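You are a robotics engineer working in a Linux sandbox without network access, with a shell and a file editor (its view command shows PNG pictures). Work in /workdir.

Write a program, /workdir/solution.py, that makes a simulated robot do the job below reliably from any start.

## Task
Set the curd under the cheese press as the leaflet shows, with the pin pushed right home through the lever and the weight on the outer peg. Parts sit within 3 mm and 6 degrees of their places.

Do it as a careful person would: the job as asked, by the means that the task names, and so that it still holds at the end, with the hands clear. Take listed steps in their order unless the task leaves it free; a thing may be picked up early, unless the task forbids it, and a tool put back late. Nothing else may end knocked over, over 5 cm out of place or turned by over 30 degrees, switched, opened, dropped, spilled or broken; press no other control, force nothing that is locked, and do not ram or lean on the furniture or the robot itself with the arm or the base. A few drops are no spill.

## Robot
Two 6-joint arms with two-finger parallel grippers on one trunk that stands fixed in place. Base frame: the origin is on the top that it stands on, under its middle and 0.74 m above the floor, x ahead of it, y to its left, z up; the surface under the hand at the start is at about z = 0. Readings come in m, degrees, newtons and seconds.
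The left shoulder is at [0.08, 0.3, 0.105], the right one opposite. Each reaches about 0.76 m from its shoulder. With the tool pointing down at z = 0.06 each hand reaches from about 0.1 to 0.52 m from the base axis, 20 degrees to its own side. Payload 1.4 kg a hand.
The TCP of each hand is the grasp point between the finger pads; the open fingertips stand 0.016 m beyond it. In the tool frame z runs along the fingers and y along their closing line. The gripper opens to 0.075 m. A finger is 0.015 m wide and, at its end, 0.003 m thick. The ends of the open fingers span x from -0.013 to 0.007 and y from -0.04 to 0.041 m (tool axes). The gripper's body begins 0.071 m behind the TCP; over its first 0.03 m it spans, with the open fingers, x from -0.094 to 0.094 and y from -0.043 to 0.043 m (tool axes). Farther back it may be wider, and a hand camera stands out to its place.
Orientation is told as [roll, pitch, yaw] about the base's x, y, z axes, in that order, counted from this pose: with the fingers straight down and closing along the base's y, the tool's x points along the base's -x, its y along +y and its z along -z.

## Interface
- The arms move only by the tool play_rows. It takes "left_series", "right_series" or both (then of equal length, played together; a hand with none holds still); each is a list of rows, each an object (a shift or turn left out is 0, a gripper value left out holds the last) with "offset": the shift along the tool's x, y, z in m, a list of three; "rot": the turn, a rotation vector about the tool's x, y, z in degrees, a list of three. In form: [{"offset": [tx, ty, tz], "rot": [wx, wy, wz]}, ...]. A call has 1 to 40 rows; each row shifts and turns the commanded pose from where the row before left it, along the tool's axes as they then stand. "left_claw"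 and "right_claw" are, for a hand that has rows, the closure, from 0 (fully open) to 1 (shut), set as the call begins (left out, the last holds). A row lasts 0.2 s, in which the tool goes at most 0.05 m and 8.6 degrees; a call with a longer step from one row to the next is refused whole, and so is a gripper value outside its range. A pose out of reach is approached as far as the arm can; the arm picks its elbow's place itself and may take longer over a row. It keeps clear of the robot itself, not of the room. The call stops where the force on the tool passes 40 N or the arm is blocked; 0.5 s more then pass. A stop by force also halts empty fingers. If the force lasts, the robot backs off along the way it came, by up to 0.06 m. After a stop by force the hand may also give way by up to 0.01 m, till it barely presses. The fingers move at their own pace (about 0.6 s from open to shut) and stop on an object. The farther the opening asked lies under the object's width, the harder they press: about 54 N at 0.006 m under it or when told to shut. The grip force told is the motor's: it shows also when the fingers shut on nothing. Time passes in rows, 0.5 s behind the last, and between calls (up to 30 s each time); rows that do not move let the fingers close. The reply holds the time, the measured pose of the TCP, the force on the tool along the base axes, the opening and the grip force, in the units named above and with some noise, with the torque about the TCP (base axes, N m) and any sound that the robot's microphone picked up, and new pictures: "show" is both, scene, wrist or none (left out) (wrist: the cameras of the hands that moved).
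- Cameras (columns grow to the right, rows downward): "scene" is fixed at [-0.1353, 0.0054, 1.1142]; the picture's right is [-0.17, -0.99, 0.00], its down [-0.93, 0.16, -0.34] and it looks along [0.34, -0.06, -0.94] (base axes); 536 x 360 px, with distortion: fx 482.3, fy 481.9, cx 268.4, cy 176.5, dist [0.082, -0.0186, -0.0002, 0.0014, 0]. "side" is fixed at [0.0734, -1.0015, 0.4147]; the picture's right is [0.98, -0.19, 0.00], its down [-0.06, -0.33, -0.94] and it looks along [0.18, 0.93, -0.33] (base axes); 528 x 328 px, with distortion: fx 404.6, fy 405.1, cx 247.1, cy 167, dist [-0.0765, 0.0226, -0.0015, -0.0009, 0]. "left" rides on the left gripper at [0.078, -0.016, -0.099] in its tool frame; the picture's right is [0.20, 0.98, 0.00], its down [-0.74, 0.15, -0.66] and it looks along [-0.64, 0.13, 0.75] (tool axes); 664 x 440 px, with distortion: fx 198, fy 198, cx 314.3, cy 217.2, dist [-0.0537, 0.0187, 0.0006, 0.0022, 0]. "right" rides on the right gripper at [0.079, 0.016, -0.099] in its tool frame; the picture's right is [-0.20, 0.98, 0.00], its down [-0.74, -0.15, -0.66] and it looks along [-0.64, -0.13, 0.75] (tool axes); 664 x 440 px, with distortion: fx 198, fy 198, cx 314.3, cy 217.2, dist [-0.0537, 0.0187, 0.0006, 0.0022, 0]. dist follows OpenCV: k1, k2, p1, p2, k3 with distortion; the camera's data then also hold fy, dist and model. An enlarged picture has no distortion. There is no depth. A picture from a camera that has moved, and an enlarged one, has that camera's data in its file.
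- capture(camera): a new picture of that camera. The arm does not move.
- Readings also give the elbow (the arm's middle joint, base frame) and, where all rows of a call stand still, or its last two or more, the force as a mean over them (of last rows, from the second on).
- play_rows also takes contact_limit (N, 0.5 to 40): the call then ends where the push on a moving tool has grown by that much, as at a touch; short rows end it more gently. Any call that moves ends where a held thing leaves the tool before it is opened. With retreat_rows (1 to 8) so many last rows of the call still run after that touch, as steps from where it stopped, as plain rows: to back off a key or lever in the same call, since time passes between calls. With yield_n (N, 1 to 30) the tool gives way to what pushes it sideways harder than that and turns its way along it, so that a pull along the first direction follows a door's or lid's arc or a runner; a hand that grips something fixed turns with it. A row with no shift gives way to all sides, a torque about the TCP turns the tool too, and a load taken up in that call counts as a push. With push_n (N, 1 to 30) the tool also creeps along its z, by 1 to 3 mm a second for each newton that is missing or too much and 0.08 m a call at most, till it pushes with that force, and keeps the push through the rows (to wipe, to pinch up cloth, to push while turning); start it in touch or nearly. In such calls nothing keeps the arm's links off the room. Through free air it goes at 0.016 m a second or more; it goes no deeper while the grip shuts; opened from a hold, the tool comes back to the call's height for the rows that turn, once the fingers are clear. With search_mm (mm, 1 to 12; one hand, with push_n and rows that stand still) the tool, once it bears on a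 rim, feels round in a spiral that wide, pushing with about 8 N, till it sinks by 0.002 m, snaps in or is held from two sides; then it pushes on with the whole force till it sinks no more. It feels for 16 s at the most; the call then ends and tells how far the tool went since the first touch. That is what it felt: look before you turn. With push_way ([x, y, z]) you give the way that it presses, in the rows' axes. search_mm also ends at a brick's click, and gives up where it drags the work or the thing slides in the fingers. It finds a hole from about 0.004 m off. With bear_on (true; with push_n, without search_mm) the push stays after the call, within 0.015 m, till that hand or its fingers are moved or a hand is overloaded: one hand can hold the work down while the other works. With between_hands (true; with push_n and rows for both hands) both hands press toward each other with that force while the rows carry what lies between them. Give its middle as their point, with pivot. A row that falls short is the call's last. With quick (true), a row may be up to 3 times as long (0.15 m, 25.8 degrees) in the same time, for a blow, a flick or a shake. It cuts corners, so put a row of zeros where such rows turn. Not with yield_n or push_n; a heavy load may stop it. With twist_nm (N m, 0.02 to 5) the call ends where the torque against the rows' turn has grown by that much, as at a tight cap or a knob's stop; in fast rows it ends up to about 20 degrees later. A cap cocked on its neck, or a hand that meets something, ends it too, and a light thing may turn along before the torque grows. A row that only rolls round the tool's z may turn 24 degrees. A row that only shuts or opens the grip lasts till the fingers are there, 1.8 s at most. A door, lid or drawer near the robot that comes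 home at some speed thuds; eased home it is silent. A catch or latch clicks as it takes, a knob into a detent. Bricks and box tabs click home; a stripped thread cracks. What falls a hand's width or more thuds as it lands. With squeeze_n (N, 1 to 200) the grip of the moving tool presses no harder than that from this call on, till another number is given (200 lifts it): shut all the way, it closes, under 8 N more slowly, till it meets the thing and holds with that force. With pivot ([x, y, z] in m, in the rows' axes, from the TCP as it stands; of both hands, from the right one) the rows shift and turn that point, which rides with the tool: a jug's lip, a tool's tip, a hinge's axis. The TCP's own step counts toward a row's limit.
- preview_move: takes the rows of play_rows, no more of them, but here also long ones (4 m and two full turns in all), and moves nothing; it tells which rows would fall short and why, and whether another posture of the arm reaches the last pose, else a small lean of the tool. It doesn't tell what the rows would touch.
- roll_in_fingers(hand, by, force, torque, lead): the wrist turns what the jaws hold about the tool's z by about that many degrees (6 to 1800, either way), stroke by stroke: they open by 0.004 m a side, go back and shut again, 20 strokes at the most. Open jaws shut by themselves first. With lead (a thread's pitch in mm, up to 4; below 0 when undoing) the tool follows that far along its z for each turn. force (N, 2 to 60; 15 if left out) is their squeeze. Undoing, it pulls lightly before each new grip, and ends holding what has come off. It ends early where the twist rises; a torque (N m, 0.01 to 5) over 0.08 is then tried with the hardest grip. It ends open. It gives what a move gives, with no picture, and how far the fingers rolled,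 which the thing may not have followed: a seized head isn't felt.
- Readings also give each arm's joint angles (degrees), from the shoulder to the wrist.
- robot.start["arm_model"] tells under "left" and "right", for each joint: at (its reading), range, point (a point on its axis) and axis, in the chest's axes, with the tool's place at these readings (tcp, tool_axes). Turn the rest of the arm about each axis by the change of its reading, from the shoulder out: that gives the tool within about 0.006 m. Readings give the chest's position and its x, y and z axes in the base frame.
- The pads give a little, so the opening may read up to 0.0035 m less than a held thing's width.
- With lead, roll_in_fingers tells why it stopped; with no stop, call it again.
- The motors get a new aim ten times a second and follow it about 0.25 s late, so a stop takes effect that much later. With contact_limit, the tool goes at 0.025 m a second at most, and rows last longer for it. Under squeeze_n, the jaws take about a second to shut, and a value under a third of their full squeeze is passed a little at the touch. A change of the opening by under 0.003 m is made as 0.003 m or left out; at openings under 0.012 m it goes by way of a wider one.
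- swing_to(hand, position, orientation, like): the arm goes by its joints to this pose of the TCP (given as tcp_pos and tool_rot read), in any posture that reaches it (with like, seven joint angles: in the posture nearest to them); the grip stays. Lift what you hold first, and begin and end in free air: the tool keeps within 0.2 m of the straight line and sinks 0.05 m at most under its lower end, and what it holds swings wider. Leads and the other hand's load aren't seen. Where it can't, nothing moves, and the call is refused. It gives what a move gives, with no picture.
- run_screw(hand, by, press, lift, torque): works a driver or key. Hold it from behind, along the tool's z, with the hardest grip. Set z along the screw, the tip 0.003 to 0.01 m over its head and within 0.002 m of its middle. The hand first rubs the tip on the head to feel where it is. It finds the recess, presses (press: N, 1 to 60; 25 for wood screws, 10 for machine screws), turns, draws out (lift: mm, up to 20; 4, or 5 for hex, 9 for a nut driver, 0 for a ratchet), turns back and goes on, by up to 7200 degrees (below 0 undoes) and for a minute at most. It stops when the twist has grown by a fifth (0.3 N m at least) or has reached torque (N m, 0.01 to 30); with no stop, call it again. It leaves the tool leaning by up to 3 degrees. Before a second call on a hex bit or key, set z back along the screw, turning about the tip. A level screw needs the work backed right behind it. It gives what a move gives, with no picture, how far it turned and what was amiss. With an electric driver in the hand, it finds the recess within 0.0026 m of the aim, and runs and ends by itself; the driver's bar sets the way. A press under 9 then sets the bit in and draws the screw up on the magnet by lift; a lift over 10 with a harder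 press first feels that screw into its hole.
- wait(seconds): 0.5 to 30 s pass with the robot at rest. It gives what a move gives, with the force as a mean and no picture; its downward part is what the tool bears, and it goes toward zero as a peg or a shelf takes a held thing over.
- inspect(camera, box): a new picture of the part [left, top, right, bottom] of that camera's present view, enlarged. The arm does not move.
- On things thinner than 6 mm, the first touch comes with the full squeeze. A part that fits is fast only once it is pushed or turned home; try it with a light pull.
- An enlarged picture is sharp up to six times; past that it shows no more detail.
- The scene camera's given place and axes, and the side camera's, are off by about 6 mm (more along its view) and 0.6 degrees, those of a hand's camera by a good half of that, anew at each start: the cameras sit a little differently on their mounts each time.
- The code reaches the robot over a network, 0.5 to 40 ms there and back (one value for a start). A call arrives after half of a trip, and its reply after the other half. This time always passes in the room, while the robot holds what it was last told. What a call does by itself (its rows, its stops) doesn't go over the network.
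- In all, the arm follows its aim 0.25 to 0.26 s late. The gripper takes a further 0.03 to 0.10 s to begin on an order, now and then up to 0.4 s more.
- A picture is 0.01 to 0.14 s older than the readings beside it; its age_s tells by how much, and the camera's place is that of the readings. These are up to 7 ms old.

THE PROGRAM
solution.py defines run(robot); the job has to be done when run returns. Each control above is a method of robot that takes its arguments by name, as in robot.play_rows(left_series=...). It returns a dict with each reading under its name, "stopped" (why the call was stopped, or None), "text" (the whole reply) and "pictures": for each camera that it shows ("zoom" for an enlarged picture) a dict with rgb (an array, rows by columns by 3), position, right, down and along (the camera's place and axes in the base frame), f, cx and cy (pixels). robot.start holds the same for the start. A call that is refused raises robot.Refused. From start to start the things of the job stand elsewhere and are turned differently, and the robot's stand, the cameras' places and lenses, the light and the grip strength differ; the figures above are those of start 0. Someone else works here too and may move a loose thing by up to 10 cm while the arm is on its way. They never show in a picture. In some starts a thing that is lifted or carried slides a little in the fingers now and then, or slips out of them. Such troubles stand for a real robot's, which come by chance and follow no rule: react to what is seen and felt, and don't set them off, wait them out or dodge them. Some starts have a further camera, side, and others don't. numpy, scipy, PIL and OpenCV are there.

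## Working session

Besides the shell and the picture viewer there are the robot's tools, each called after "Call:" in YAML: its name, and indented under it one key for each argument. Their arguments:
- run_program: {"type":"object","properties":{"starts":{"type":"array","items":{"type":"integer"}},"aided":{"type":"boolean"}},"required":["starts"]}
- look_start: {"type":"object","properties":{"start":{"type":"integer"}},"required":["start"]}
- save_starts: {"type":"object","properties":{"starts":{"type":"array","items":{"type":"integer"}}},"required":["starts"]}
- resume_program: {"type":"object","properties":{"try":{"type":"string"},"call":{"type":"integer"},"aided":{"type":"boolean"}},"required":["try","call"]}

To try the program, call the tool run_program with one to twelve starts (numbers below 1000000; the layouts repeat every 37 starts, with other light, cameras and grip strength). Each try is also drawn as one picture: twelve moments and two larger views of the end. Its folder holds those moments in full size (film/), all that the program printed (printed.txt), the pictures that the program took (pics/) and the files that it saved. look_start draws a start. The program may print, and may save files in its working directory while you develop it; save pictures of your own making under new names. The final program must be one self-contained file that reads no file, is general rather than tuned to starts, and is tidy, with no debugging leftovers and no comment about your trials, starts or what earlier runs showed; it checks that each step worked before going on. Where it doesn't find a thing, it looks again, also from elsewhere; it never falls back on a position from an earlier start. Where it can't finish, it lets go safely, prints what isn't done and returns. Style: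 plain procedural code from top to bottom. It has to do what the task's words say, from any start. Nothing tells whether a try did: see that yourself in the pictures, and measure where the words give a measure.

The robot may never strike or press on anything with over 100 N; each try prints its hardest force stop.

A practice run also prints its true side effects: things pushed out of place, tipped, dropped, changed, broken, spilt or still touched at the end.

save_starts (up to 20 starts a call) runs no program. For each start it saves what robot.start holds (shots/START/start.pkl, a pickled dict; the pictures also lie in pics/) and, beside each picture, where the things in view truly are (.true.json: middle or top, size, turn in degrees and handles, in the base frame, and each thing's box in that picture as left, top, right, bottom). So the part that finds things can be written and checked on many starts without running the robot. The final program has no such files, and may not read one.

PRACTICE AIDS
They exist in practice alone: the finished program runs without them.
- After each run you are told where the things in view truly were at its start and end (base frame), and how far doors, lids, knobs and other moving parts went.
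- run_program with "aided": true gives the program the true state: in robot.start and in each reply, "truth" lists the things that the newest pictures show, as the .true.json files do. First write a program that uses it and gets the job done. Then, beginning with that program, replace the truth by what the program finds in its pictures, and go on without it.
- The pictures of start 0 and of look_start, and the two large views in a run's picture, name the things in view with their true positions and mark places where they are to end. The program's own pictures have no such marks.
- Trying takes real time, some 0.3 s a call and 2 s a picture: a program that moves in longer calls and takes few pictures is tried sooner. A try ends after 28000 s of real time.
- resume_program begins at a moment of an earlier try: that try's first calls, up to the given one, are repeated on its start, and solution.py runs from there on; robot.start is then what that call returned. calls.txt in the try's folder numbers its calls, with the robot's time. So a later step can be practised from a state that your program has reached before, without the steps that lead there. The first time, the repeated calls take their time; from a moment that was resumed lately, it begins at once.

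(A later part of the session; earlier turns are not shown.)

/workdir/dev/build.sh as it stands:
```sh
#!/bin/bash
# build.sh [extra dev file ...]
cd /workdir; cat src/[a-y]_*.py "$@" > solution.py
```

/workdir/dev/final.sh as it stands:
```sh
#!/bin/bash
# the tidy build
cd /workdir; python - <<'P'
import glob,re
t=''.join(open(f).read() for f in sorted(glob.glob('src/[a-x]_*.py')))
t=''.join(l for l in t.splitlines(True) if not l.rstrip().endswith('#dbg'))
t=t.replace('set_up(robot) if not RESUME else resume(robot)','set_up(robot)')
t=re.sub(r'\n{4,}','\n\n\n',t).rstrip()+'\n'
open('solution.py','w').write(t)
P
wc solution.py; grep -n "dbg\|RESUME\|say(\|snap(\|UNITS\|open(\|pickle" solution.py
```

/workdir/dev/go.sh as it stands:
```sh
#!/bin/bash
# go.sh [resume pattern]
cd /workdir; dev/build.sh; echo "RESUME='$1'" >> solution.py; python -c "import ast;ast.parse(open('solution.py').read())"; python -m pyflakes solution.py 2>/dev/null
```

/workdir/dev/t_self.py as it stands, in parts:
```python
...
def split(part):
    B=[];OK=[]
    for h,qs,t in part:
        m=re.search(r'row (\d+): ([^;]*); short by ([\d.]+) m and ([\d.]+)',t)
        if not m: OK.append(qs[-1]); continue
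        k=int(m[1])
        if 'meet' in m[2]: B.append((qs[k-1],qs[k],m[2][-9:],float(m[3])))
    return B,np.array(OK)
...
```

```bash
cd /workdir; dev/final.sh; awk 'length>140' solution.py | wc -l; for s in 244 245 246 247 248 249 250 251; do echo "== $s"; grep "TRUE cheese mould\|^ends mould\|^DROP \|other way" runs/066_start$s/log.txt | awk '{k=$0; if ($1=="TRUE") k=$NF} k!=p{print} {p=k}' | cut -c1-90 | head -34; grep "TRUE cheese mould" runs/066_start$s/log.txt | tail -1;  grep "TRUE iron weight" runs/066_start$s/log.txt | tail -1; done
```

```text
  2335  15831 119947 solution.py
0
== 244
ends mould 0.0452 0.0012
ends mould 0.0462 0.0014
TRUE cheese mould [442, 249, 35] 0
TRUE cheese mould [436, 251, 77] 1
DROP mould 241 [ 63. 136.  78.]
TRUE cheese mould [413, 211, 43] 60
TRUE cheese mould [424, 113, 30] 90
ends mould 0.049 0.0535
TROUBLE the mould lies the other way round 
ends mould 0.049 0.0491
ends mould 0.0 0.0
TRUE cheese mould [425, 113, 30] 90
TRUE cheese mould [298, 314, 110] 179
TRUE cheese mould [298, 316, 88] 180
TRUE cheese mould [300, 317, 60] 179
TRUE cheese mould [300, 316, 59] 180
DROP weight 216 [294.  49. 123.]
TRUE cheese mould [299, 316, 59] 180
TRUE iron weight [301, 194, 182] 1
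== 245
ends mould 0.0492 0.0043
ends mould 0.0495 0.0055
TRUE cheese mould [471, 91, 35] 0
TRUE cheese mould [469, 93, 70] 1
TRUE cheese mould [473, 79, 85] 2
DROP mould 244 [-165.  171.   83.]
TRUE cheese mould [421, -27, 30] 90
ends mould 0.0588 0.0428
ends mould 0.0 0.0
TRUE cheese mould [402, -40, 67] 91
TRUE cheese mould [517, 7, 30] 90
ends mould 0.0494 0.038
ends mould 0.0534 0.0488
ends mould 0.0601 0.0121
ends mould 0.0258 0.0367
TROUBLE the mould lies the other way round 
ends mould 0.0109 0.0781
TROUBLE the mould lies the other way round 
ends mould 0.075 0.0181
ends mould 0.0527 0.0562
ends mould 0.0446 0.0538
TROUBLE the mould lies the other way round 
ends mould 0.0425 0.0571
TROUBLE the mould lies the other way round 
ends mould 0.073 0.0277
ends mould 0.0059 0.0018
ends mould 0.0 0.0
TRUE cheese mould [518, 8, 30] 89
TRUE cheese mould [298, -86, 108] 1
TRUE cheese mould [300, -83, 63] 0
DROP weight 121 [203.  53. 173.]
TRUE cheese mould [300, -83, 59] 0
TRUE cheese mould [300, -83, 59] 0
TRUE iron weight [301, -207, 182] 1
== 246
ends mould 0.0317 0.0333
ends mould 0.0342 0.0336
TRUE cheese mould [137, -130, 75] 1
TRUE cheese mould [145, -126, 79] 0
DROP mould 183 [  41. -155.   79.]
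TRUE cheese mould [148, -132, 35] 0
ends mould 0.048 0.0037
ends mould 0.0498 0.0059
TRUE cheese mould [148, -133, 36] 0
TRUE cheese mould [299, -86, 80] 1
TRUE cheese mould [299, -86, 80] 0
TRUE cheese mould [298, -86, 60] 1
TRUE cheese mould [300, -85, 59] 0
TRUE cheese mould [299, -84, 59] 1
TRUE cheese mould [299, -85, 59] 0
DROP weight 114 [198.  47. 172.]
TRUE cheese mould [299, -85, 59] 0
TRUE iron weight [300, -205, 183] 1
== 247
ends mould 0.0416 0.0006
ends mould 0.0433 0.0005
TRUE cheese mould [447, 44, 73] 0
TRUE cheese mould [418, 38, 85] 1
DROP mould 125 [-25. 117.  86.]
TRUE cheese mould [404, -47, 30] 90
ends mould 0.0312 0.0397
TROUBLE the mould lies the other way round 
ends mould 0.0664 0.0183
ends mould 0.0036 0.0007
ends mould 0.0002 0.0
TRUE cheese mould [404, -46, 30] 90
TRUE cheese mould [298, 17, 112] 1
TRUE cheese mould [300, 16, 81] 0
DROP weight 191 [268.  83. 143.]
TRUE cheese mould [300, 15, 59] 0
TRUE iron weight [300, -107, 182] 1
== 248
ends mould 0.0428 -0.0003
ends mould 0.0441 0.0003
TRUE cheese mould [203, 14, 71] 0
TRUE cheese mould [210, 15, 82] 1
DROP mould 243 [-200.  -89.   83.]
TRUE cheese mould [257, 34, 37] 5
TRUE cheese mould [257, 46, 35] 0
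ends mould 0.0 0.0
TRUE cheese mould [257, 45, 35] 0
TRUE cheese mould [357, -193, 162] 40
TRUE cheese mould [301, -185, 113] 1
TRUE cheese mould [298, -185, 90] 0
TRUE cheese mould [299, -185, 60] 1
TRUE cheese mould [299, -184, 59] 0
DROP weight 133 [217.  54. 164.]
TRUE cheese mould [300, -185, 59] 0
TRUE iron weight [300, -306, 182] 1
== 249
ends mould 0.0434 0.0006
ends mould 0.0464 0.0007
TRUE cheese mould [144, 161, 35] 0
TRUE cheese mould [215, 85, 121] 2
DROP mould 110 [-70. -84. 121.]
TRUE cheese mould [188, 46, 32] 91
TRUE cheese mould [153, -21, 30] 90
ends mould 0.0465 0.0182
ends mould 0.0268 0.0348
TROUBLE the mould lies the other way round 
ends mould 0.0532 0.0373
ends mould 0.0351 0.0501
TROUBLE the mould lies the other way round 
ends mould 0.0506 0.0309
ends mould 0.0271 0.0347
TROUBLE the mould lies the other way round 
ends mould 0.059 0.0297
ends mould 0.0375 0.0417
TROUBLE the mould lies the other way round 
ends mould 0.0278 0.0491
TROUBLE the mould lies the other way round 
ends mould 0.0499 0.0188
ends mould 0.047 0.0098
ends mould 0.0457 0.0137
TRUE cheese mould [149, -32, 70] 90
ends mould 0.0564 0.0264
ends mould 0.0 0.0
TRUE cheese mould [330, -394, 68] 90
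TRUE cheese mould [301, 12, 109] 1
TRUE cheese mould [300, 15, 59] 0
DROP weight 164 [261.  33. 174.]
TRUE cheese mould [300, 16, 59] 0
TRUE iron weight [301, -106, 182] 1
== 250
ends mould 0.0 0.0
TRUE cheese mould [240, 225, 35] 0
TRUE cheese mould [238, 212, 77] 2
DROP mould 227 [-197.  -62.   76.]
TRUE cheese mould [170, 175, 30] 90
ends mould 0.0323 0.0602
TROUBLE the mould lies the other way round 
ends mould 0.0661 0.0272
ends mould 0.0667 0.0445
ends mould 0.0706 0.0321
ends mould 0.0003 0.0002
ends mould 0.0627 0.0509
ends mould 0.0 0.0
ends mould 0.0166 0.0394
TROUBLE the mould lies the other way round 
ends mould 0.0479 0.0041
ends mould 0.0159 0.018
ends mould 0.038 0.0446
TROUBLE the mould lies the other way round 
ends mould 0.0709 0.0185
ends mould 0.0225 0.0647
TROUBLE the mould lies the other way round 
ends mould 0.0629 0.0442
TRUE cheese mould [123, 197, 30] 90
TRUE iron weight [337, -338, 23] 0
== 251
ends mould 0.0289 0.0227
ends mould 0.0463 0.0009
TRUE cheese mould [138, 130, 35] 0
TRUE cheese mould [138, 129, 70] 1
TRUE cheese mould [213, -73, 118] 13
DROP mould 149 [-112.  -86.  118.]
TRUE cheese mould [32, -157, 44] 121
TRUE cheese mould [50, -161, 30] 90
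ends mould 0.0505 0.041
ends mould 0.0322 0.0493
TROUBLE the mould lies the other way round 
ends mould 0.0442 0.0232
ends mould 0.0471 0.0072
ends mould 0.0469 -0.0031
ends mould 0.0484 0.0443
ends mould 0.0466 0.0111
ends mould 0.049 0.0052
ends mould 0.0447 0.0281
ends mould 0.0521 0.0355
ends mould 0.0412 0.0316
TRUE cheese mould [50, -160, 30] 90
ends mould 0.0489 0.0365
TRUE cheese mould [50, -161, 30] 90
ends mould 0.0475 0.0411
TRUE cheese mould [50, -160, 30] 90
ends mould 0.0433 0.0461
ends mould 0.0466 0.0104
ends mould 0.0458 0.0126
ends mould 0.0353 0.0463
TROUBLE the mould lies the other way round 
ends mould 0.0296 0.045
TROUBLE the mould lies the other way round 
ends mould 0.0436 0.0375
ends mould 0.0516 0.0405
TRUE cheese mould [50, -160, 30] 90
TRUE iron weight [330, -563, 23] 0
```

Call:
run_program:
  starts: [296,297,298,299,300,301,302,303,304,305,306,307]

```text
start 296: the program ran to its end; ended at 595 s after 438 calls; force stops 0; side effects: none; picture: runs/067_start296/film.png
truly, at the start (base frame, m): whey dish middle [0.366, 0.279, 0.011], turned 107.0 degrees; cheese mould middle [0.405, -0.037, 0.035], turned 160.0 degrees; cheese curd middle [0.247, 0.169, 0.031], turned 98.0 degrees; wooden follower middle [0.09, -0.454, 0.018], turned 125.0 degrees; push rod middle [0.137, -0.185, 0.022], turned -126.0 degrees; press lever middle [0.446, -0.326, 0.035], turned -69.0 degrees; pivot pin middle [0.318, -0.195, 0.01], turned -40.0 degrees; iron weight middle [0.284, -0.349, 0.023], turned -163.0 degrees; lever rest middle [0.447, -0.328, 0.007], turned -69.0 degrees; pin rest middle [0.3, -0.275, 0.014], turned -90.0 degrees; rod rest middle [0.205, -0.365, 0.01], turned -90.0 degrees; curd slate middle [0.208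, 0.183, 0.004], turned -63.0 degrees; ripening cheese middle [0.6, -0.415, 0.034], turned -90.0 degrees; leaflet middle [0.589, 0.1, 0.133], turned -85.0 degrees; ripening cheese middle [0.6, -0.49, 0.034], turned -90.0 degrees; ripening slats middle [0.6, -0.49, 0.007], turned -90.0 degrees
truly, at the end (base frame, m): whey dish middle [0.249, -0.034, 0.031], turned 60.0 degrees; cheese mould middle [0.25, -0.034, 0.059], turned -155.0 degrees; cheese curd middle [0.249, -0.035, 0.048], turned 142.0 degrees; wooden follower middle [0.25, -0.035, 0.09], turned -41.0 degrees; push rod middle [0.249, -0.034, 0.116], turned 49.0 degrees; press lever middle [0.25, -0.053, 0.158], turned -90.0 degrees; pivot pin middle [0.242, 0.055, 0.15], turned -89.0 degrees; iron weight middle [0.25, -0.157, 0.182], turned -89.0 degrees
The curd is under the press.

start 297: the program ran to its end; ended at 528 s after 400 calls; force stops 0; side effects: none; picture: runs/067_start297/film.png
truly, at the start (base frame, m): whey dish middle [0.131, 0.133, 0.011], turned 6.0 degrees; cheese mould middle [0.154, -0.115, 0.035], turned -61.0 degrees; cheese curd middle [0.209, 0.368, 0.029], turned -110.0 degrees; wooden follower middle [0.158, -0.308, 0.018], turned 152.0 degrees; push rod middle [0.172, -0.003, 0.022], turned 17.0 degrees; press lever middle [0.461, -0.301, 0.035], turned -83.0 degrees; pivot pin middle [0.327, -0.314, 0.01], turned -24.0 degrees; iron weight middle [0.359, -0.448, 0.023], turned 143.0 degrees; lever rest middle [0.461, -0.304, 0.007], turned -83.0 degrees; pin rest middle [0.35, -0.225, 0.014], turned -90.0 degrees; rod rest middle [0.255, -0.315, 0.01], turned -90.0 degrees; curd slate middle [0.262, 0.363, 0.004], turned -90.0 degrees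; ripening cheese middle [0.65, -0.365, 0.034], turned -90.0 degrees; ripening cheese middle [0.65, -0.44, 0.034], turned -90.0 degrees; ripening slats middle [0.65, -0.44, 0.007], turned -90.0 degrees; leaflet middle [0.612, 0.062, 0.133], turned -87.0 degrees
truly, at the end (base frame, m): whey dish middle [0.3, 0.016, 0.031], turned 5.0 degrees; cheese mould middle [0.3, 0.016, 0.059], turned 102.0 degrees; cheese curd middle [0.301, 0.016, 0.048], turned 93.0 degrees; wooden follower middle [0.3, 0.015, 0.09], turned 166.0 degrees; push rod middle [0.3, 0.015, 0.116], turned -12.0 degrees; press lever middle [0.3, -0.003, 0.158], turned -90.0 degrees; pivot pin middle [0.292, 0.105, 0.15], turned -90.0 degrees; iron weight middle [0.299, -0.106, 0.182], turned -143.0 degrees
The curd is under the press.

start 298: the program ran to its end; ended at 603 s after 431 calls; force stops 0; side effects: none; picture: runs/067_start298/film.png
truly, at the start (base frame, m): whey dish middle [0.396, 0.253, 0.011], turned 70.0 degrees; cheese mould middle [0.346, 0.131, 0.035], turned 158.0 degrees; cheese curd middle [0.092, 0.104, 0.024], turned -61.0 degrees; wooden follower middle [0.152, -0.141, 0.018], turned 131.0 degrees; push rod middle [0.155, -0.489, 0.022], turned -29.0 degrees; press lever middle [0.556, -0.384, 0.026], turned 1.0 degrees; pivot pin middle [0.299, -0.32, 0.01], turned 1.0 degrees; iron weight middle [0.337, -0.528, 0.023], turned -130.0 degrees; pin rest middle [0.35, -0.325, 0.014], turned -90.0 degrees; curd slate middle [0.275, 0.245, 0.004], turned -90.0 degrees; lever rest middle [0.479, -0.417, 0.007], turned -84.0 degrees; rod rest middle [0.255, -0.415, 0.01], turned -90.0 degrees; leaflet middle [0.575, -0.065, 0.133], turned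 -101.0 degrees; ripening cheese middle [0.65, -0.465, 0.034], turned -90.0 degrees; ripening cheese middle [0.65, -0.54, 0.034], turned -90.0 degrees; ripening slats middle [0.65, -0.54, 0.007], turned -90.0 degrees
truly, at the end (base frame, m): whey dish middle [0.3, -0.084, 0.031], turned -7.0 degrees; cheese mould middle [0.3, -0.085, 0.059], turned -82.0 degrees; wooden follower middle [0.3, -0.086, 0.09], turned 100.0 degrees; press lever middle [0.3, -0.103, 0.158], turned -90.0 degrees; pivot pin middle [0.292, 0.005, 0.15], turned -89.0 degrees; iron weight middle [0.3, -0.207, 0.182], turned -61.0 degrees
The curd is under the press.

start 299: the program ran to its end; ended at 540 s after 417 calls; force stops 0; side effects: none; picture: runs/067_start299/film.png
truly, at the start (base frame, m): whey dish middle [0.412, 0.277, 0.011], turned -5.0 degrees; cheese mould middle [0.465, 0.023, 0.035], turned -73.0 degrees; cheese curd middle [0.132, 0.15, 0.024], turned -3.0 degrees; wooden follower middle [0.168, 0.011, 0.018], turned 17.0 degrees; push rod middle [0.133, -0.08, 0.022], turned 125.0 degrees; press lever middle [0.473, -0.23, 0.033], turned 96.0 degrees; pivot pin middle [0.427, -0.357, 0.015], turned -121.0 degrees; iron weight middle [0.17, -0.244, 0.023], turned -17.0 degrees; lever rest middle [0.454, -0.287, 0.007], turned -84.0 degrees; pin rest middle [0.35, -0.175, 0.014], turned -90.0 degrees; rod rest middle [0.255, -0.265, 0.01], turned -90.0 degrees; curd slate middle [0.275, 0.395, 0.004], turned -90.0 degrees; ripening cheese middle [0.65, -0.315, 0.034], turned -90.0 degrees; leaflet middle [0.64, 0.135, 0.133], turned -86.0 degrees; ripening cheese middle [0.65, -0.39, 0.034], turned -90.0 degrees; ripening slats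 middle [0.65, -0.39, 0.007], turned -90.0 degrees
truly, at the end (base frame, m): whey dish middle [0.3, 0.066, 0.031], turned -54.0 degrees; cheese mould middle [0.3, 0.065, 0.059], turned -72.0 degrees; cheese curd middle [0.299, 0.064, 0.048], turned 131.0 degrees; wooden follower middle [0.301, 0.067, 0.09], turned 108.0 degrees; push rod middle [0.3, 0.067, 0.116], turned 155.0 degrees; press lever middle [0.301, 0.047, 0.158], turned -89.0 degrees; pivot pin middle [0.292, 0.155, 0.15], turned -90.0 degrees; iron weight middle [0.302, -0.057, 0.182], turned 58.0 degrees
The curd is under the press.

start 300: the program ran to its end; ended at 625 s after 428 calls; force stops 0; side effects: none; picture: runs/067_start300/film.png
truly, at the start (base frame, m): whey dish middle [0.434, -0.104, 0.011], turned -94.0 degrees; cheese mould middle [0.384, 0.162, 0.035], turned -169.0 degrees; cheese curd middle [0.303, 0.336, 0.024], turned 34.0 degrees; wooden follower middle [0.333, -0.422, 0.018], turned -57.0 degrees; push rod middle [0.568, -0.278, 0.022], turned 160.0 degrees; press lever middle [0.45, -0.419, 0.035], turned -97.0 degrees; pivot pin middle [0.365, -0.261, 0.01], turned 57.0 degrees; iron weight middle [0.208, -0.301, 0.023], turned 106.0 degrees; pin rest middle [0.35, -0.325, 0.014], turned -90.0 degrees; lever rest middle [0.45, -0.421, 0.007], turned -97.0 degrees; curd slate middle [0.275, 0.245, 0.004], turned -90.0 degrees; rod rest middle [0.255, -0.415, 0.01], turned -90.0 degrees; ripening cheese middle [0.65, -0.465, 0.034], turned -90.0 degrees; ripening cheese middle [0.65, -0.54, 0.034], turned -90.0 degrees; leaflet middle [0.647, 0.026, 0.133], turned -89.0 degrees; ripening slats middle [0.65, -0.54, 0.007], turned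 -90.0 degrees
truly, at the end (base frame, m): whey dish middle [0.299, -0.084, 0.031], turned -39.0 degrees; cheese mould middle [0.299, -0.084, 0.059], turned -167.0 degrees; cheese curd middle [0.299, -0.082, 0.048], turned 61.0 degrees; wooden follower middle [0.299, -0.084, 0.09], turned 49.0 degrees; push rod middle [0.299, -0.084, 0.116], turned -155.0 degrees; press lever middle [0.3, -0.103, 0.158], turned -90.0 degrees; pivot pin middle [0.292, 0.005, 0.15], turned -90.0 degrees; iron weight middle [0.3, -0.205, 0.182], turned 63.0 degrees
Trouble: the mould lies the other way round
Trouble: the mould cannot be taken as planned
Trouble: the mould cannot be taken as it lies
The curd is under the press.

start 301: the program ran to its end; ended at 544 s after 400 calls; force stops 0; side effects: none; picture: runs/067_start301/film.png
truly, at the start (base frame, m): whey dish middle [0.402, 0.128, 0.011], turned 104.0 degrees; cheese mould middle [0.186, 0.069, 0.035], turned -93.0 degrees; cheese curd middle [0.133, 0.153, 0.024], turned -67.0 degrees; wooden follower middle [0.135, -0.182, 0.018], turned -136.0 degrees; push rod middle [0.229, -0.497, 0.022], turned 118.0 degrees; press lever middle [0.448, -0.444, 0.035], turned -89.0 degrees; pivot pin middle [0.382, -0.164, 0.008], turned -14.0 degrees; iron weight middle [0.331, -0.412, 0.023], turned -163.0 degrees; pin rest middle [0.35, -0.325, 0.014], turned -90.0 degrees; curd slate middle [0.275, 0.245, 0.004], turned -90.0 degrees; lever rest middle [0.448, -0.446, 0.007], turned -89.0 degrees; rod rest middle [0.255, -0.415, 0.01], turned -90.0 degrees; leaflet middle [0.623, -0.107, 0.133], turned -81.0 degrees; ripening cheese middle [0.65, -0.465, 0.034], turned -90.0 degrees; ripening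 cheese middle [0.65, -0.54, 0.034], turned -90.0 degrees; ripening slats middle [0.65, -0.54, 0.007], turned -90.0 degrees
truly, at the end (base frame, m): whey dish middle [0.3, -0.085, 0.031], turned 146.0 degrees; cheese mould middle [0.3, -0.085, 0.059], turned -64.0 degrees; cheese curd middle [0.3, -0.087, 0.048], turned -109.0 degrees; wooden follower middle [0.3, -0.085, 0.09], turned 0.0 degrees; push rod middle [0.3, -0.086, 0.116], turned -153.0 degrees; press lever middle [0.3, -0.103, 0.158], turned -90.0 degrees; pivot pin middle [0.292, 0.005, 0.15], turned 90.0 degrees; iron weight middle [0.3, -0.206, 0.182], turned -118.0 degrees
The curd is under the press.

start 302: the program ran to its end; ended at 1353 s after 1138 calls; force stops 5, the hardest at 65 N; side effects: none; picture: runs/067_start302/film.png
truly, at the start (base frame, m): whey dish middle [0.449, 0.037, 0.011], turned -89.0 degrees; cheese mould middle [0.13, 0.085, 0.035], turned 124.0 degrees; cheese curd middle [0.357, 0.29, 0.031], turned -113.0 degrees; wooden follower middle [0.128, -0.117, 0.018], turned 20.0 degrees; push rod middle [0.498, -0.229, 0.022], turned 50.0 degrees; press lever middle [0.426, -0.384, 0.035], turned -87.0 degrees; pivot pin middle [0.271, -0.228, 0.01], turned 117.0 degrees; iron weight middle [0.258, -0.461, 0.023], turned -45.0 degrees; curd slate middle [0.377, 0.308, 0.004], turned -119.0 degrees; pin rest middle [0.35, -0.275, 0.014], turned -90.0 degrees; lever rest middle [0.442, -0.398, 0.007], turned -83.0 degrees; rod rest middle [0.255, -0.365, 0.01], turned -90.0 degrees; ripening cheese middle [0.65, -0.415, 0.034], turned -90.0 degrees; ripening cheese middle [0.65, -0.49, 0.034], turned -90.0 degrees; ripening slats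 middle [0.65, -0.49, 0.007], turned -90.0 degrees; leaflet middle [0.643, 0.052, 0.133], turned -88.0 degrees
truly, at the end (base frame, m): whey dish middle [0.3, -0.034, 0.031], turned -56.0 degrees; cheese mould middle [0.3, -0.035, 0.059], turned 107.0 degrees; cheese curd middle [0.3, -0.033, 0.048], turned -158.0 degrees; wooden follower middle [0.299, -0.034, 0.09], turned -10.0 degrees; push rod middle [0.299, -0.035, 0.116], turned 79.0 degrees; press lever middle [0.3, -0.053, 0.158], turned -90.0 degrees; pivot pin middle [0.292, 0.055, 0.15], turned -90.0 degrees; iron weight middle [0.301, -0.156, 0.182], turned 44.0 degrees
Trouble: the pin does not go in
Trouble: the right arm does not get where it should
Trouble: stopped in row 5 (right hand): the force on the tool passed its limit at 40 N (the readings are from after the stop); the commanded pose is now the measured one
Trouble: stopped in row 6 (right hand): the held thing left the tool; the commanded pose is now the measured one
Trouble: the pin does not go in
Trouble: stopped in row 5 (left hand): the force on the tool passed its limit at 65 N (the readings are from after the stop); the commanded pose is now the measured one
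Trouble: stopped in row 5 (left hand): the force on the tool passed its limit at 56 N (the readings are from after the stop); the commanded pose is now the measured one
Trouble: the left arm does not get where it should
Trouble: the pin does not go in
The curd is under the press.

start 303: the program ran to its end; ended at 559 s after 425 calls; force stops 0; side effects: none; picture: runs/067_start303/film.png
truly, at the start (base frame, m): whey dish middle [0.317, 0.12, 0.011], turned 165.0 degrees; cheese mould middle [0.147, -0.109, 0.035], turned -109.0 degrees; cheese curd middle [0.283, 0.307, 0.028], turned -4.0 degrees; wooden follower middle [0.262, -0.285, 0.018], turned -95.0 degrees; push rod middle [0.15, -0.243, 0.022], turned -91.0 degrees; press lever middle [0.544, -0.438, 0.021], turned -76.0 degrees; pivot pin middle [0.336, -0.377, 0.01], turned -83.0 degrees; iron weight middle [0.258, -0.499, 0.023], turned 30.0 degrees; pin rest middle [0.35, -0.325, 0.014], turned -90.0 degrees; curd slate middle [0.337, 0.283, 0.004], turned -101.0 degrees; lever rest middle [0.445, -0.4, 0.007], turned -90.0 degrees; rod rest middle [0.255, -0.415, 0.01], turned -90.0 degrees; leaflet middle [0.514, 0.059, 0.133], turned -88.0 degrees; ripening cheese middle [0.65, -0.465, 0.034], turned -90.0 degrees; ripening cheese middle [0.65, -0.54, 0.034], turned -90.0 degrees; ripening slats middle [0.65, -0.54, 0.007], turned -90.0 degrees
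truly, at the end (base frame, m): whey dish middle [0.301, -0.084, 0.031], turned -122.0 degrees; cheese mould middle [0.3, -0.084, 0.059], turned -139.0 degrees; cheese curd middle [0.298, -0.085, 0.048], turned -29.0 degrees; wooden follower middle [0.3, -0.085, 0.09], turned -5.0 degrees; push rod middle [0.3, -0.086, 0.116], turned -1.0 degrees; press lever middle [0.3, -0.103, 0.158], turned -90.0 degrees; pivot pin middle [0.292, 0.005, 0.15], turned -90.0 degrees; iron weight middle [0.301, -0.206, 0.182], turned 105.0 degrees
The curd is under the press.

start 304: the program ran to its end; ended at 569 s after 426 calls; force stops 0; side effects: none; picture: runs/067_start304/film.png
truly, at the start (base frame, m): whey dish middle [0.425, 0.091, 0.011], turned 168.0 degrees; cheese mould middle [0.361, 0.232, 0.035], turned 133.0 degrees; cheese curd middle [0.252, 0.223, 0.024], turned 126.0 degrees; wooden follower middle [0.314, -0.404, 0.018], turned -28.0 degrees; push rod middle [0.416, -0.127, 0.022], turned -67.0 degrees; press lever middle [0.445, -0.297, 0.035], turned -90.0 degrees; pivot pin middle [0.289, -0.217, 0.01], turned 177.0 degrees; iron weight middle [0.328, -0.315, 0.023], turned -113.0 degrees; lever rest middle [0.445, -0.3, 0.007], turned -90.0 degrees; curd slate middle [0.275, 0.345, 0.004], turned -90.0 degrees; rod rest middle [0.255, -0.315, 0.01], turned -90.0 degrees; pin rest middle [0.247, -0.223, 0.014], turned -99.0 degrees; ripening cheese middle [0.65, -0.365, 0.034], turned -90.0 degrees; ripening cheese middle [0.65, -0.44, 0.034], turned -90.0 degrees; ripening slats middle [0.65, -0.44, 0.007], turned -90.0 degrees; leaflet middle [0.63, 0.08, 0.133], turned -87.0 degrees
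truly, at the end (base frame, m): whey dish middle [0.301, 0.015, 0.031], turned 109.0 degrees; cheese mould middle [0.301, 0.015, 0.059], turned -128.0 degrees; cheese curd middle [0.301, 0.014, 0.048], turned 143.0 degrees; wooden follower middle [0.3, 0.015, 0.09], turned 77.0 degrees; push rod middle [0.301, 0.015, 0.116], turned -52.0 degrees; press lever middle [0.3, -0.003, 0.158], turned -90.0 degrees; pivot pin middle [0.292, 0.105, 0.15], turned -90.0 degrees; iron weight middle [0.301, -0.106, 0.182], turned -60.0 degrees
The curd is under the press.

start 305: the program ran to its end; ended at 542 s after 422 calls; force stops 0; side effects: none; picture: runs/067_start305/film.png
truly, at the start (base frame, m): whey dish middle [0.396, 0.17, 0.011], turned 93.0 degrees; cheese mould middle [0.184, 0.279, 0.035], turned -178.0 degrees; cheese curd middle [0.104, 0.079, 0.024], turned -152.0 degrees; wooden follower middle [0.03, -0.167, 0.018], turned -53.0 degrees; push rod middle [0.139, -0.096, 0.022], turned 160.0 degrees; press lever middle [0.442, -0.062, 0.021], turned -87.0 degrees; pivot pin middle [0.332, -0.103, 0.01], turned 147.0 degrees; iron weight middle [0.32, -0.293, 0.023], turned -57.0 degrees; lever rest middle [0.402, -0.179, 0.007], turned -92.0 degrees; pin rest middle [0.3, -0.175, 0.014], turned -90.0 degrees; ripening cheese middle [0.6, -0.315, 0.034], turned -90.0 degrees; rod rest middle [0.205, -0.265, 0.01], turned -90.0 degrees; curd slate middle [0.225, 0.395, 0.004], turned -90.0 degrees; ripening cheese middle [0.6, -0.39, 0.034], turned -90.0 degrees; ripening slats middle [0.6, -0.39, 0.007], turned -90.0 degrees; leaflet middle [0.599, 0.08, 0.133], turned -87.0 degrees
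truly, at the end (base frame, m): whey dish middle [0.251, 0.065, 0.031], turned -9.0 degrees; cheese mould middle [0.251, 0.064, 0.059], turned -58.0 degrees; cheese curd middle [0.251, 0.065, 0.048], turned 178.0 degrees; wooden follower middle [0.251, 0.065, 0.09], turned -173.0 degrees; push rod middle [0.251, 0.065, 0.116], turned 175.0 degrees; press lever middle [0.25, 0.047, 0.158], turned -90.0 degrees; pivot pin middle [0.243, 0.155, 0.15], turned -89.0 degrees; iron weight middle [0.25, -0.057, 0.182], turned 17.0 degrees
The curd is under the press.

start 306: the program ran to its end; ended at 521 s after 406 calls; force stops 0; side effects: none; picture: runs/067_start306/film.png
truly, at the start (base frame, m): whey dish middle [0.386, 0.235, 0.011], turned -48.0 degrees; cheese mould middle [0.201, 0.292, 0.035], turned 176.0 degrees; cheese curd middle [0.139, 0.162, 0.024], turned 64.0 degrees; wooden follower middle [0.274, -0.394, 0.018], turned 128.0 degrees; push rod middle [0.464, -0.233, 0.022], turned -162.0 degrees; press lever middle [0.389, -0.268, 0.035], turned -92.0 degrees; pivot pin middle [0.359, -0.056, 0.01], turned -31.0 degrees; iron weight middle [0.292, -0.246, 0.023], turned 28.0 degrees; lever rest middle [0.389, -0.271, 0.007], turned -92.0 degrees; pin rest middle [0.3, -0.175, 0.014], turned -90.0 degrees; ripening cheese middle [0.6, -0.315, 0.034], turned -90.0 degrees; rod rest middle [0.205, -0.265, 0.01], turned -90.0 degrees; curd slate middle [0.225, 0.395, 0.004], turned -90.0 degrees; ripening cheese middle [0.6, -0.39, 0.034], turned -90.0 degrees; ripening slats middle [0.6, -0.39, 0.007], turned -90.0 degrees; leaflet middle [0.575, 0.093, 0.133], turned -90.0 degrees
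truly, at the end (base frame, m): whey dish middle [0.25, 0.066, 0.031], turned -66.0 degrees; cheese mould middle [0.25, 0.065, 0.059], turned -82.0 degrees; cheese curd middle [0.25, 0.064, 0.048], turned 30.0 degrees; wooden follower middle [0.25, 0.065, 0.09], turned -127.0 degrees; push rod middle [0.25, 0.065, 0.116], turned -117.0 degrees; press lever middle [0.251, 0.047, 0.158], turned -90.0 degrees; pivot pin middle [0.242, 0.155, 0.15], turned -90.0 degrees; iron weight middle [0.251, -0.057, 0.182], turned 43.0 degrees
The curd is under the press.

start 307: the program ran to its end; ended at 561 s after 434 calls; force stops 0; side effects: none; picture: runs/067_start307/film.png
truly, at the start (base frame, m): whey dish middle [0.43, 0.085, 0.011], turned 9.0 degrees; cheese mould middle [0.162, 0.027, 0.035], turned 35.0 degrees; cheese curd middle [0.222, 0.285, 0.028], turned -64.0 degrees; wooden follower middle [0.434, -0.155, 0.018], turned -39.0 degrees; push rod middle [0.221, -0.348, 0.022], turned -127.0 degrees; press lever middle [0.476, -0.415, 0.035], turned -87.0 degrees; pivot pin middle [0.283, -0.252, 0.01], turned -93.0 degrees; iron weight middle [0.335, -0.438, 0.023], turned -47.0 degrees; pin rest middle [0.35, -0.325, 0.014], turned -90.0 degrees; lever rest middle [0.476, -0.417, 0.007], turned -87.0 degrees; curd slate middle [0.262, 0.24, 0.004], turned -109.0 degrees; rod rest middle [0.255, -0.415, 0.01], turned -90.0 degrees; ripening cheese middle [0.65, -0.465, 0.034], turned -90.0 degrees; leaflet middle [0.629, -0.034, 0.133], turned -90.0 degrees; ripening cheese middle [0.65, -0.54, 0.034], turned -90.0 degrees; ripening slats middle [0.65, -0.54, 0.007], turned -90.0 degrees
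truly, at the end (base frame, m): whey dish middle [0.299, -0.085, 0.031], turned -21.0 degrees; cheese mould middle [0.299, -0.085, 0.059], turned 34.0 degrees; cheese curd middle [0.299, -0.086, 0.048], turned -117.0 degrees; wooden follower middle [0.299, -0.084, 0.09], turned 22.0 degrees; push rod middle [0.299, -0.084, 0.116], turned -23.0 degrees; press lever middle [0.3, -0.103, 0.158], turned -90.0 degrees; pivot pin middle [0.292, 0.005, 0.15], turned -89.0 degrees; iron weight middle [0.3, -0.207, 0.182], turned -1.0 degrees
The curd is under the press.
```

View /workdir/runs/067_start302/film.png

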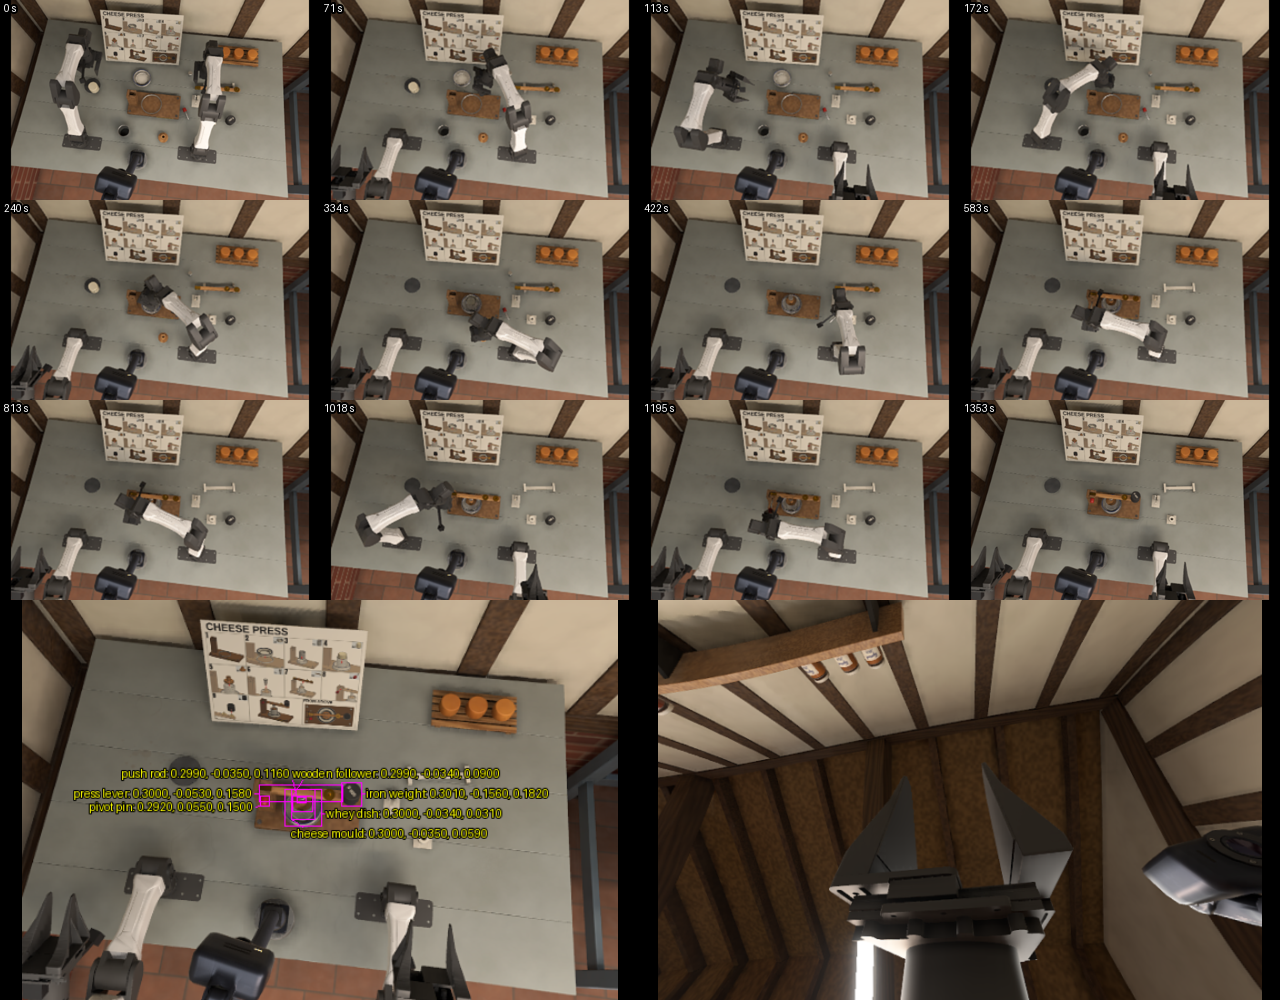

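```bash
cd /workdir; cp solution.py dev/solution067.py; cp -r src dev/src067; grep -n -i "stop" runs/067_start302/calls.txt | cut -c1-200 | head -20; head -c 600 runs/067_start302/calls.txt; dev/go.sh
```

```text
1 2.4 s play_rows
2 4.7 s play_rows
3 5.9 s play_rows
4 9.1 s play_rows
5 10.3 s play_rows
6 12.5 s play_rows
7 14.7 s play_rows
8 14.7 s inspect
9 14.7 s inspect
10 14.8 s inspect
11 14.8 s inspect
12 14.8 s inspect
13 14.9 s inspect
14 14.9 s inspect
15 14.9 s inspect
16 15.0 s inspect
17 48.2 s play_rows
18 50.6 s play_rows
19 50.7 s inspect
20 55.9 s play_rows
21 55.9 s inspect
22 62.9 s play_rows
23 62.9 s inspect
24 66.2 s play_rows
25 66.3 s inspect
26 70.9 s play_rows
27 70.9 s inspect
28 74.1 s play_rows
29 74.1 s inspect
30 80.5 s play_rows
31 80.5 s inspect
32 87.1 s play_rows
33 87
```

Call:
run_program:
  starts: [300,302]
  aided: true

```text
start 300: the program ran to its end; ended at 687 s after 519 calls; force stops 0; side effects: none; picture: runs/068_start300/film.png
truly, at the start (base frame, m): whey dish middle [0.434, -0.104, 0.011], turned -94.0 degrees; cheese mould middle [0.384, 0.162, 0.035], turned -169.0 degrees; cheese curd middle [0.303, 0.336, 0.024], turned 34.0 degrees; wooden follower middle [0.333, -0.422, 0.018], turned -57.0 degrees; push rod middle [0.568, -0.278, 0.022], turned 160.0 degrees; press lever middle [0.45, -0.419, 0.035], turned -97.0 degrees; pivot pin middle [0.365, -0.261, 0.01], turned 57.0 degrees; iron weight middle [0.208, -0.301, 0.023], turned 106.0 degrees; pin rest middle [0.35, -0.325, 0.014], turned -90.0 degrees; lever rest middle [0.45, -0.421, 0.007], turned -97.0 degrees; curd slate middle [0.275, 0.245, 0.004], turned -90.0 degrees; rod rest middle [0.255, -0.415, 0.01], turned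 -90.0 degrees; ripening cheese middle [0.65, -0.465, 0.034], turned -90.0 degrees; ripening cheese middle [0.65, -0.54, 0.034], turned -90.0 degrees; leaflet middle [0.647, 0.026, 0.133], turned -89.0 degrees; ripening slats middle [0.65, -0.54, 0.007], turned -90.0 degrees
truly, at the end (base frame, m): whey dish middle [0.3, -0.086, 0.031], turned -37.0 degrees; cheese mould middle [0.299, -0.085, 0.059], turned 161.0 degrees; cheese curd middle [0.299, -0.085, 0.048], turned 63.0 degrees; wooden follower middle [0.3, -0.084, 0.09], turned 20.0 degrees; push rod middle [0.299, -0.084, 0.116], turned -155.0 degrees; press lever middle [0.3, -0.103, 0.158], turned -90.0 degrees; pivot pin middle [0.292, 0.005, 0.15], turned 90.0 degrees; iron weight middle [0.3, -0.205, 0.182], turned 60.0 degrees
Trouble: stopped in row 5 (right hand): the held thing left the tool; the commanded pose is now the measured one
Trouble: stopped in row 6 (right hand): the held thing left the tool; the commanded pose is now the measured one
The curd is under the press.

start 302: the program ran to its end; ended at 1078 s after 540 calls; force stops 0; side effects: none; picture: runs/068_start302/film.png
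truly, at the start (base frame, m): whey dish middle [0.449, 0.037, 0.011], turned -89.0 degrees; cheese mould middle [0.13, 0.085, 0.035], turned 124.0 degrees; cheese curd middle [0.357, 0.29, 0.031], turned -113.0 degrees; wooden follower middle [0.128, -0.117, 0.018], turned 20.0 degrees; push rod middle [0.498, -0.229, 0.022], turned 50.0 degrees; press lever middle [0.426, -0.384, 0.035], turned -87.0 degrees; pivot pin middle [0.271, -0.228, 0.01], turned 117.0 degrees; iron weight middle [0.258, -0.461, 0.023], turned -45.0 degrees; curd slate middle [0.377, 0.308, 0.004], turned -119.0 degrees; pin rest middle [0.35, -0.275, 0.014], turned -90.0 degrees; lever rest middle [0.442, -0.398, 0.007], turned -83.0 degrees; rod rest middle [0.255, -0.365, 0.01], turned -90.0 degrees; ripening cheese middle [0.65, -0.415, 0.034], turned -90.0 degrees; ripening cheese middle [0.65, -0.49, 0.034], turned -90.0 degrees; ripening slats middle [0.65, -0.49, 0.007], turned -90.0 degrees; leaflet middle [0.643, 0.052, 0.133], turned -88.0 degrees
truly, at the end (base frame, m): whey dish middle [0.3, -0.035, 0.031], turned -57.0 degrees; cheese mould middle [0.3, -0.035, 0.059], turned 109.0 degrees; cheese curd middle [0.298, -0.035, 0.048], turned -158.0 degrees; wooden follower middle [0.3, -0.035, 0.09], turned -10.0 degrees; push rod middle [0.3, -0.035, 0.116], turned 138.0 degrees; press lever middle [0.3, -0.053, 0.158], turned -90.0 degrees; pivot pin middle [0.292, 0.055, 0.15], turned -90.0 degrees; iron weight middle [0.3, -0.156, 0.182], turned 45.0 degrees
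Trouble: stopped in row 6 (right hand): the held thing left the tool; the commanded pose is now the measured one
Trouble: the rod cannot be taken as it lies
Trouble: the rod is not where it was
The curd is under the press.
```

```bash
cd /workdir/runs/067_start302; ls pics | grep png | wc -l; ls pics | grep png | sed -n '150,156p'; cat pics/$(ls pics | grep json | sed -n 150p); echo; awk '$4!="play_rows" && $4!="preview_move"{printf "%s:%s ", $1, $2}' calls.txt | cut -c1-4000 | tr ' ' '\n' | awk -F: '$2>430' | tr '\n' ' '; ls film
```

```text
324
383_zoom.png
384_zoom.png
389_zoom.png
390_zoom.png
394_zoom.png
395_zoom.png
400_zoom.png
{"position": [0.0995, -0.09, 0.283], "right": [-0.3888, 0.9211, 0.0177], "down": [0.074, 0.012, 0.9972], "along": [0.9184, 0.389, -0.0729], "f": 341.2, "cx": 435.5, "cy": 390.6, "age_s": 0.022}
305:438.1 309:442.6 314:446.1 321:453.8 325:458.7 327:459.8 328:459.9 339:468.5 343:471.9 347:478.0 348:478.1 353:487.8 354:488.1 358:491.2 359:491.5 363:494.7 368:498.0 380:509.4 385:524.1 387:525.3 388:525.4 396:531.7 400:537.9 401:538.0 403:540.6 404:540.7 405:540.9 413:550.3 414:550.4 416:552.6 417:552.6 418:552.8 426:560.9 428:562.1 429:562.2 437:568.7 441:574.9 442:575.1 444:577.4 445:577.5 446:577.6 450:580.7 451:580.9 453:583.0 454:583.1 455:583.3 464:591.9 465:592.0 469:599.2 470:599.3 472:601.5 473:601.6 477:604.1 483:616.3 490:627.2 491:627.3 495:634.8 500:638.0 511:648.3 515:656.3 516:656.4 518:658.5 519:658.6 520:658.8 528:665.8 529:666.0 533:672.9 534:673.1 536:675.5 537:675.5 538:675.7 546:685.2 549:691.4 550:691.5 552:693.5 553:693.6 554:693.8 562:701.8 563:701.9 565:704.0 566:704.1 567:704.3 575:711.8 576:711.9 580:719.3 581:719.4 583:721.9 584:722.0 585:722.1 595:740.8 605:752.2 610:755.3 621:765.6 625:771.5 627:772.7 628:772.8 636:779.4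 640:786.0 641:786.2 643:788.4 644:788.5 645:788.6 653:796.4 657:802.5 658:802.7 660:805.1 661:805.2 662:805.3 672:820.3 673:820.4 675:822.8 676:822.9 678:827.2 679:827.3 683:834.8 684:834.9 685:834.9 686:835.0 687:835.0 688:835.0 689:835.0 690:835.1 691:835.1 699:877.5 703:880.4 707:882.9 712:890.8 717:893.9 727:903.8 731:906.7 733:908.0 734:908.1 739:912.4 743:918.9 745:920.6 746:920.7 754:929.2 758:937.0 760:938.3 761:938.4 765:942.1 769:949.8 771:951.0 772:951.1 780:957.9 783:962.3 784:962.5 786:964.9 787:965.0 795:972.8 797:974.0 798:974.1 806:981.0 808:982.1 809:982.2 817:988.9 821:995.0 835:1022.9 836:1023.0 840:1031.6 848:1041.5 849:1041.6 853:1047.8 858:1051.0 867:1059.9 871:1063.5 873:1064.5 874:1064.6 880:1069.8 884:1076.3 885:1076.5 887:1079.0 888:1079.1 899:1097.3 900:1097.5 904:1105.2 919:1135.7 923:1138.2 930:1145.4 934:1149.8 935:1150.0 937:1151.9 938:1152.0 946:1158.4 950:1165.1 951:1165.3 953:1167.7 954:1167.8 955:1168.0 963:1176.1 965:1177.3 966:1177.5 970:1179.0 972:1180.2 973:1180.3 981:1186.6 984:1190.0 986:1191.5 987:1191.6 995:1198.0 998:1201.5 999:1201.8 1001:1203.9 1002:1204.0 1003:1204.2 1011:1211.5 1012:1211.7 1015:1216.2 1016:1216.4 1018:1218.8 1019:1218.9 1020:1219.0 1024:1221.8 1025:1222.0 1031:1234.7 1039:1245.8 1040:1245.9 1044:1252.7 1049:1255.9 1060:1266.1 1064:1273.6 1066:1274.7 1067:1274.8 1075:1281.2 1076:1281.4 1080:1287.0 1081:1287.2 1088:1295.3 1094:1306.7 1095:1306.8 1101:1317.6 1106:1320.5 1113:1327.6 1117:1332.1 1119:1333.1 1120:1333.2 1121:1333.4 1125:1336.5 1134:1345.7 1135:1345.8 00_0s.png
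01_71s.png
02_113s.png
03_172s.png
04_240s.png
05_334s.png
06_422s.png
07_583s.png
08_813s.png
09_1018s.png
10_1195s.png
11_1353s.png
```

```bash
cd /workdir/runs/067_start302; python - <<'E'
import glob,cv2,numpy as np,json,os
fs=sorted(glob.glob('pics/*.png'),key=lambda f:int(os.path.basename(f).split('_')[0]))
n=[int(os.path.basename(f).split('_')[0]) for f in fs]
print([k for k in n if 370<k<480])
sel=[f for f,k in zip(fs,n) if 375<=k<=475][:24]
tiles=[]
for f in sel:
    im=cv2.imread(f); s=min(330/im.shape[1],270/im.shape[0]); im=cv2.resize(im,None,fx=s,fy=s,interpolation=cv2.INTER_AREA)
    t=np.zeros((270,330,3),np.uint8); t[:im.shape[0],:im.shape[1]]=im
    cv2.putText(t,os.path.basename(f)[:4],(3,15),0,0.55,(0,255,255),1); tiles.append(t)
while len(tiles)%6: tiles.append(tiles[0]*0)
cv2.imwrite('/tmp/m1.png',np.vstack([np.hstack(tiles[i:i+6]) for i in range(0,len(tiles),6)]))
E
```

```text
[375, 379, 383, 384, 389, 390, 394, 395, 400, 405, 417, 423, 425, 426, 434, 438, 439, 441, 442, 443, 451, 452, 455, 456, 457, 465, 467, 468, 476]
```

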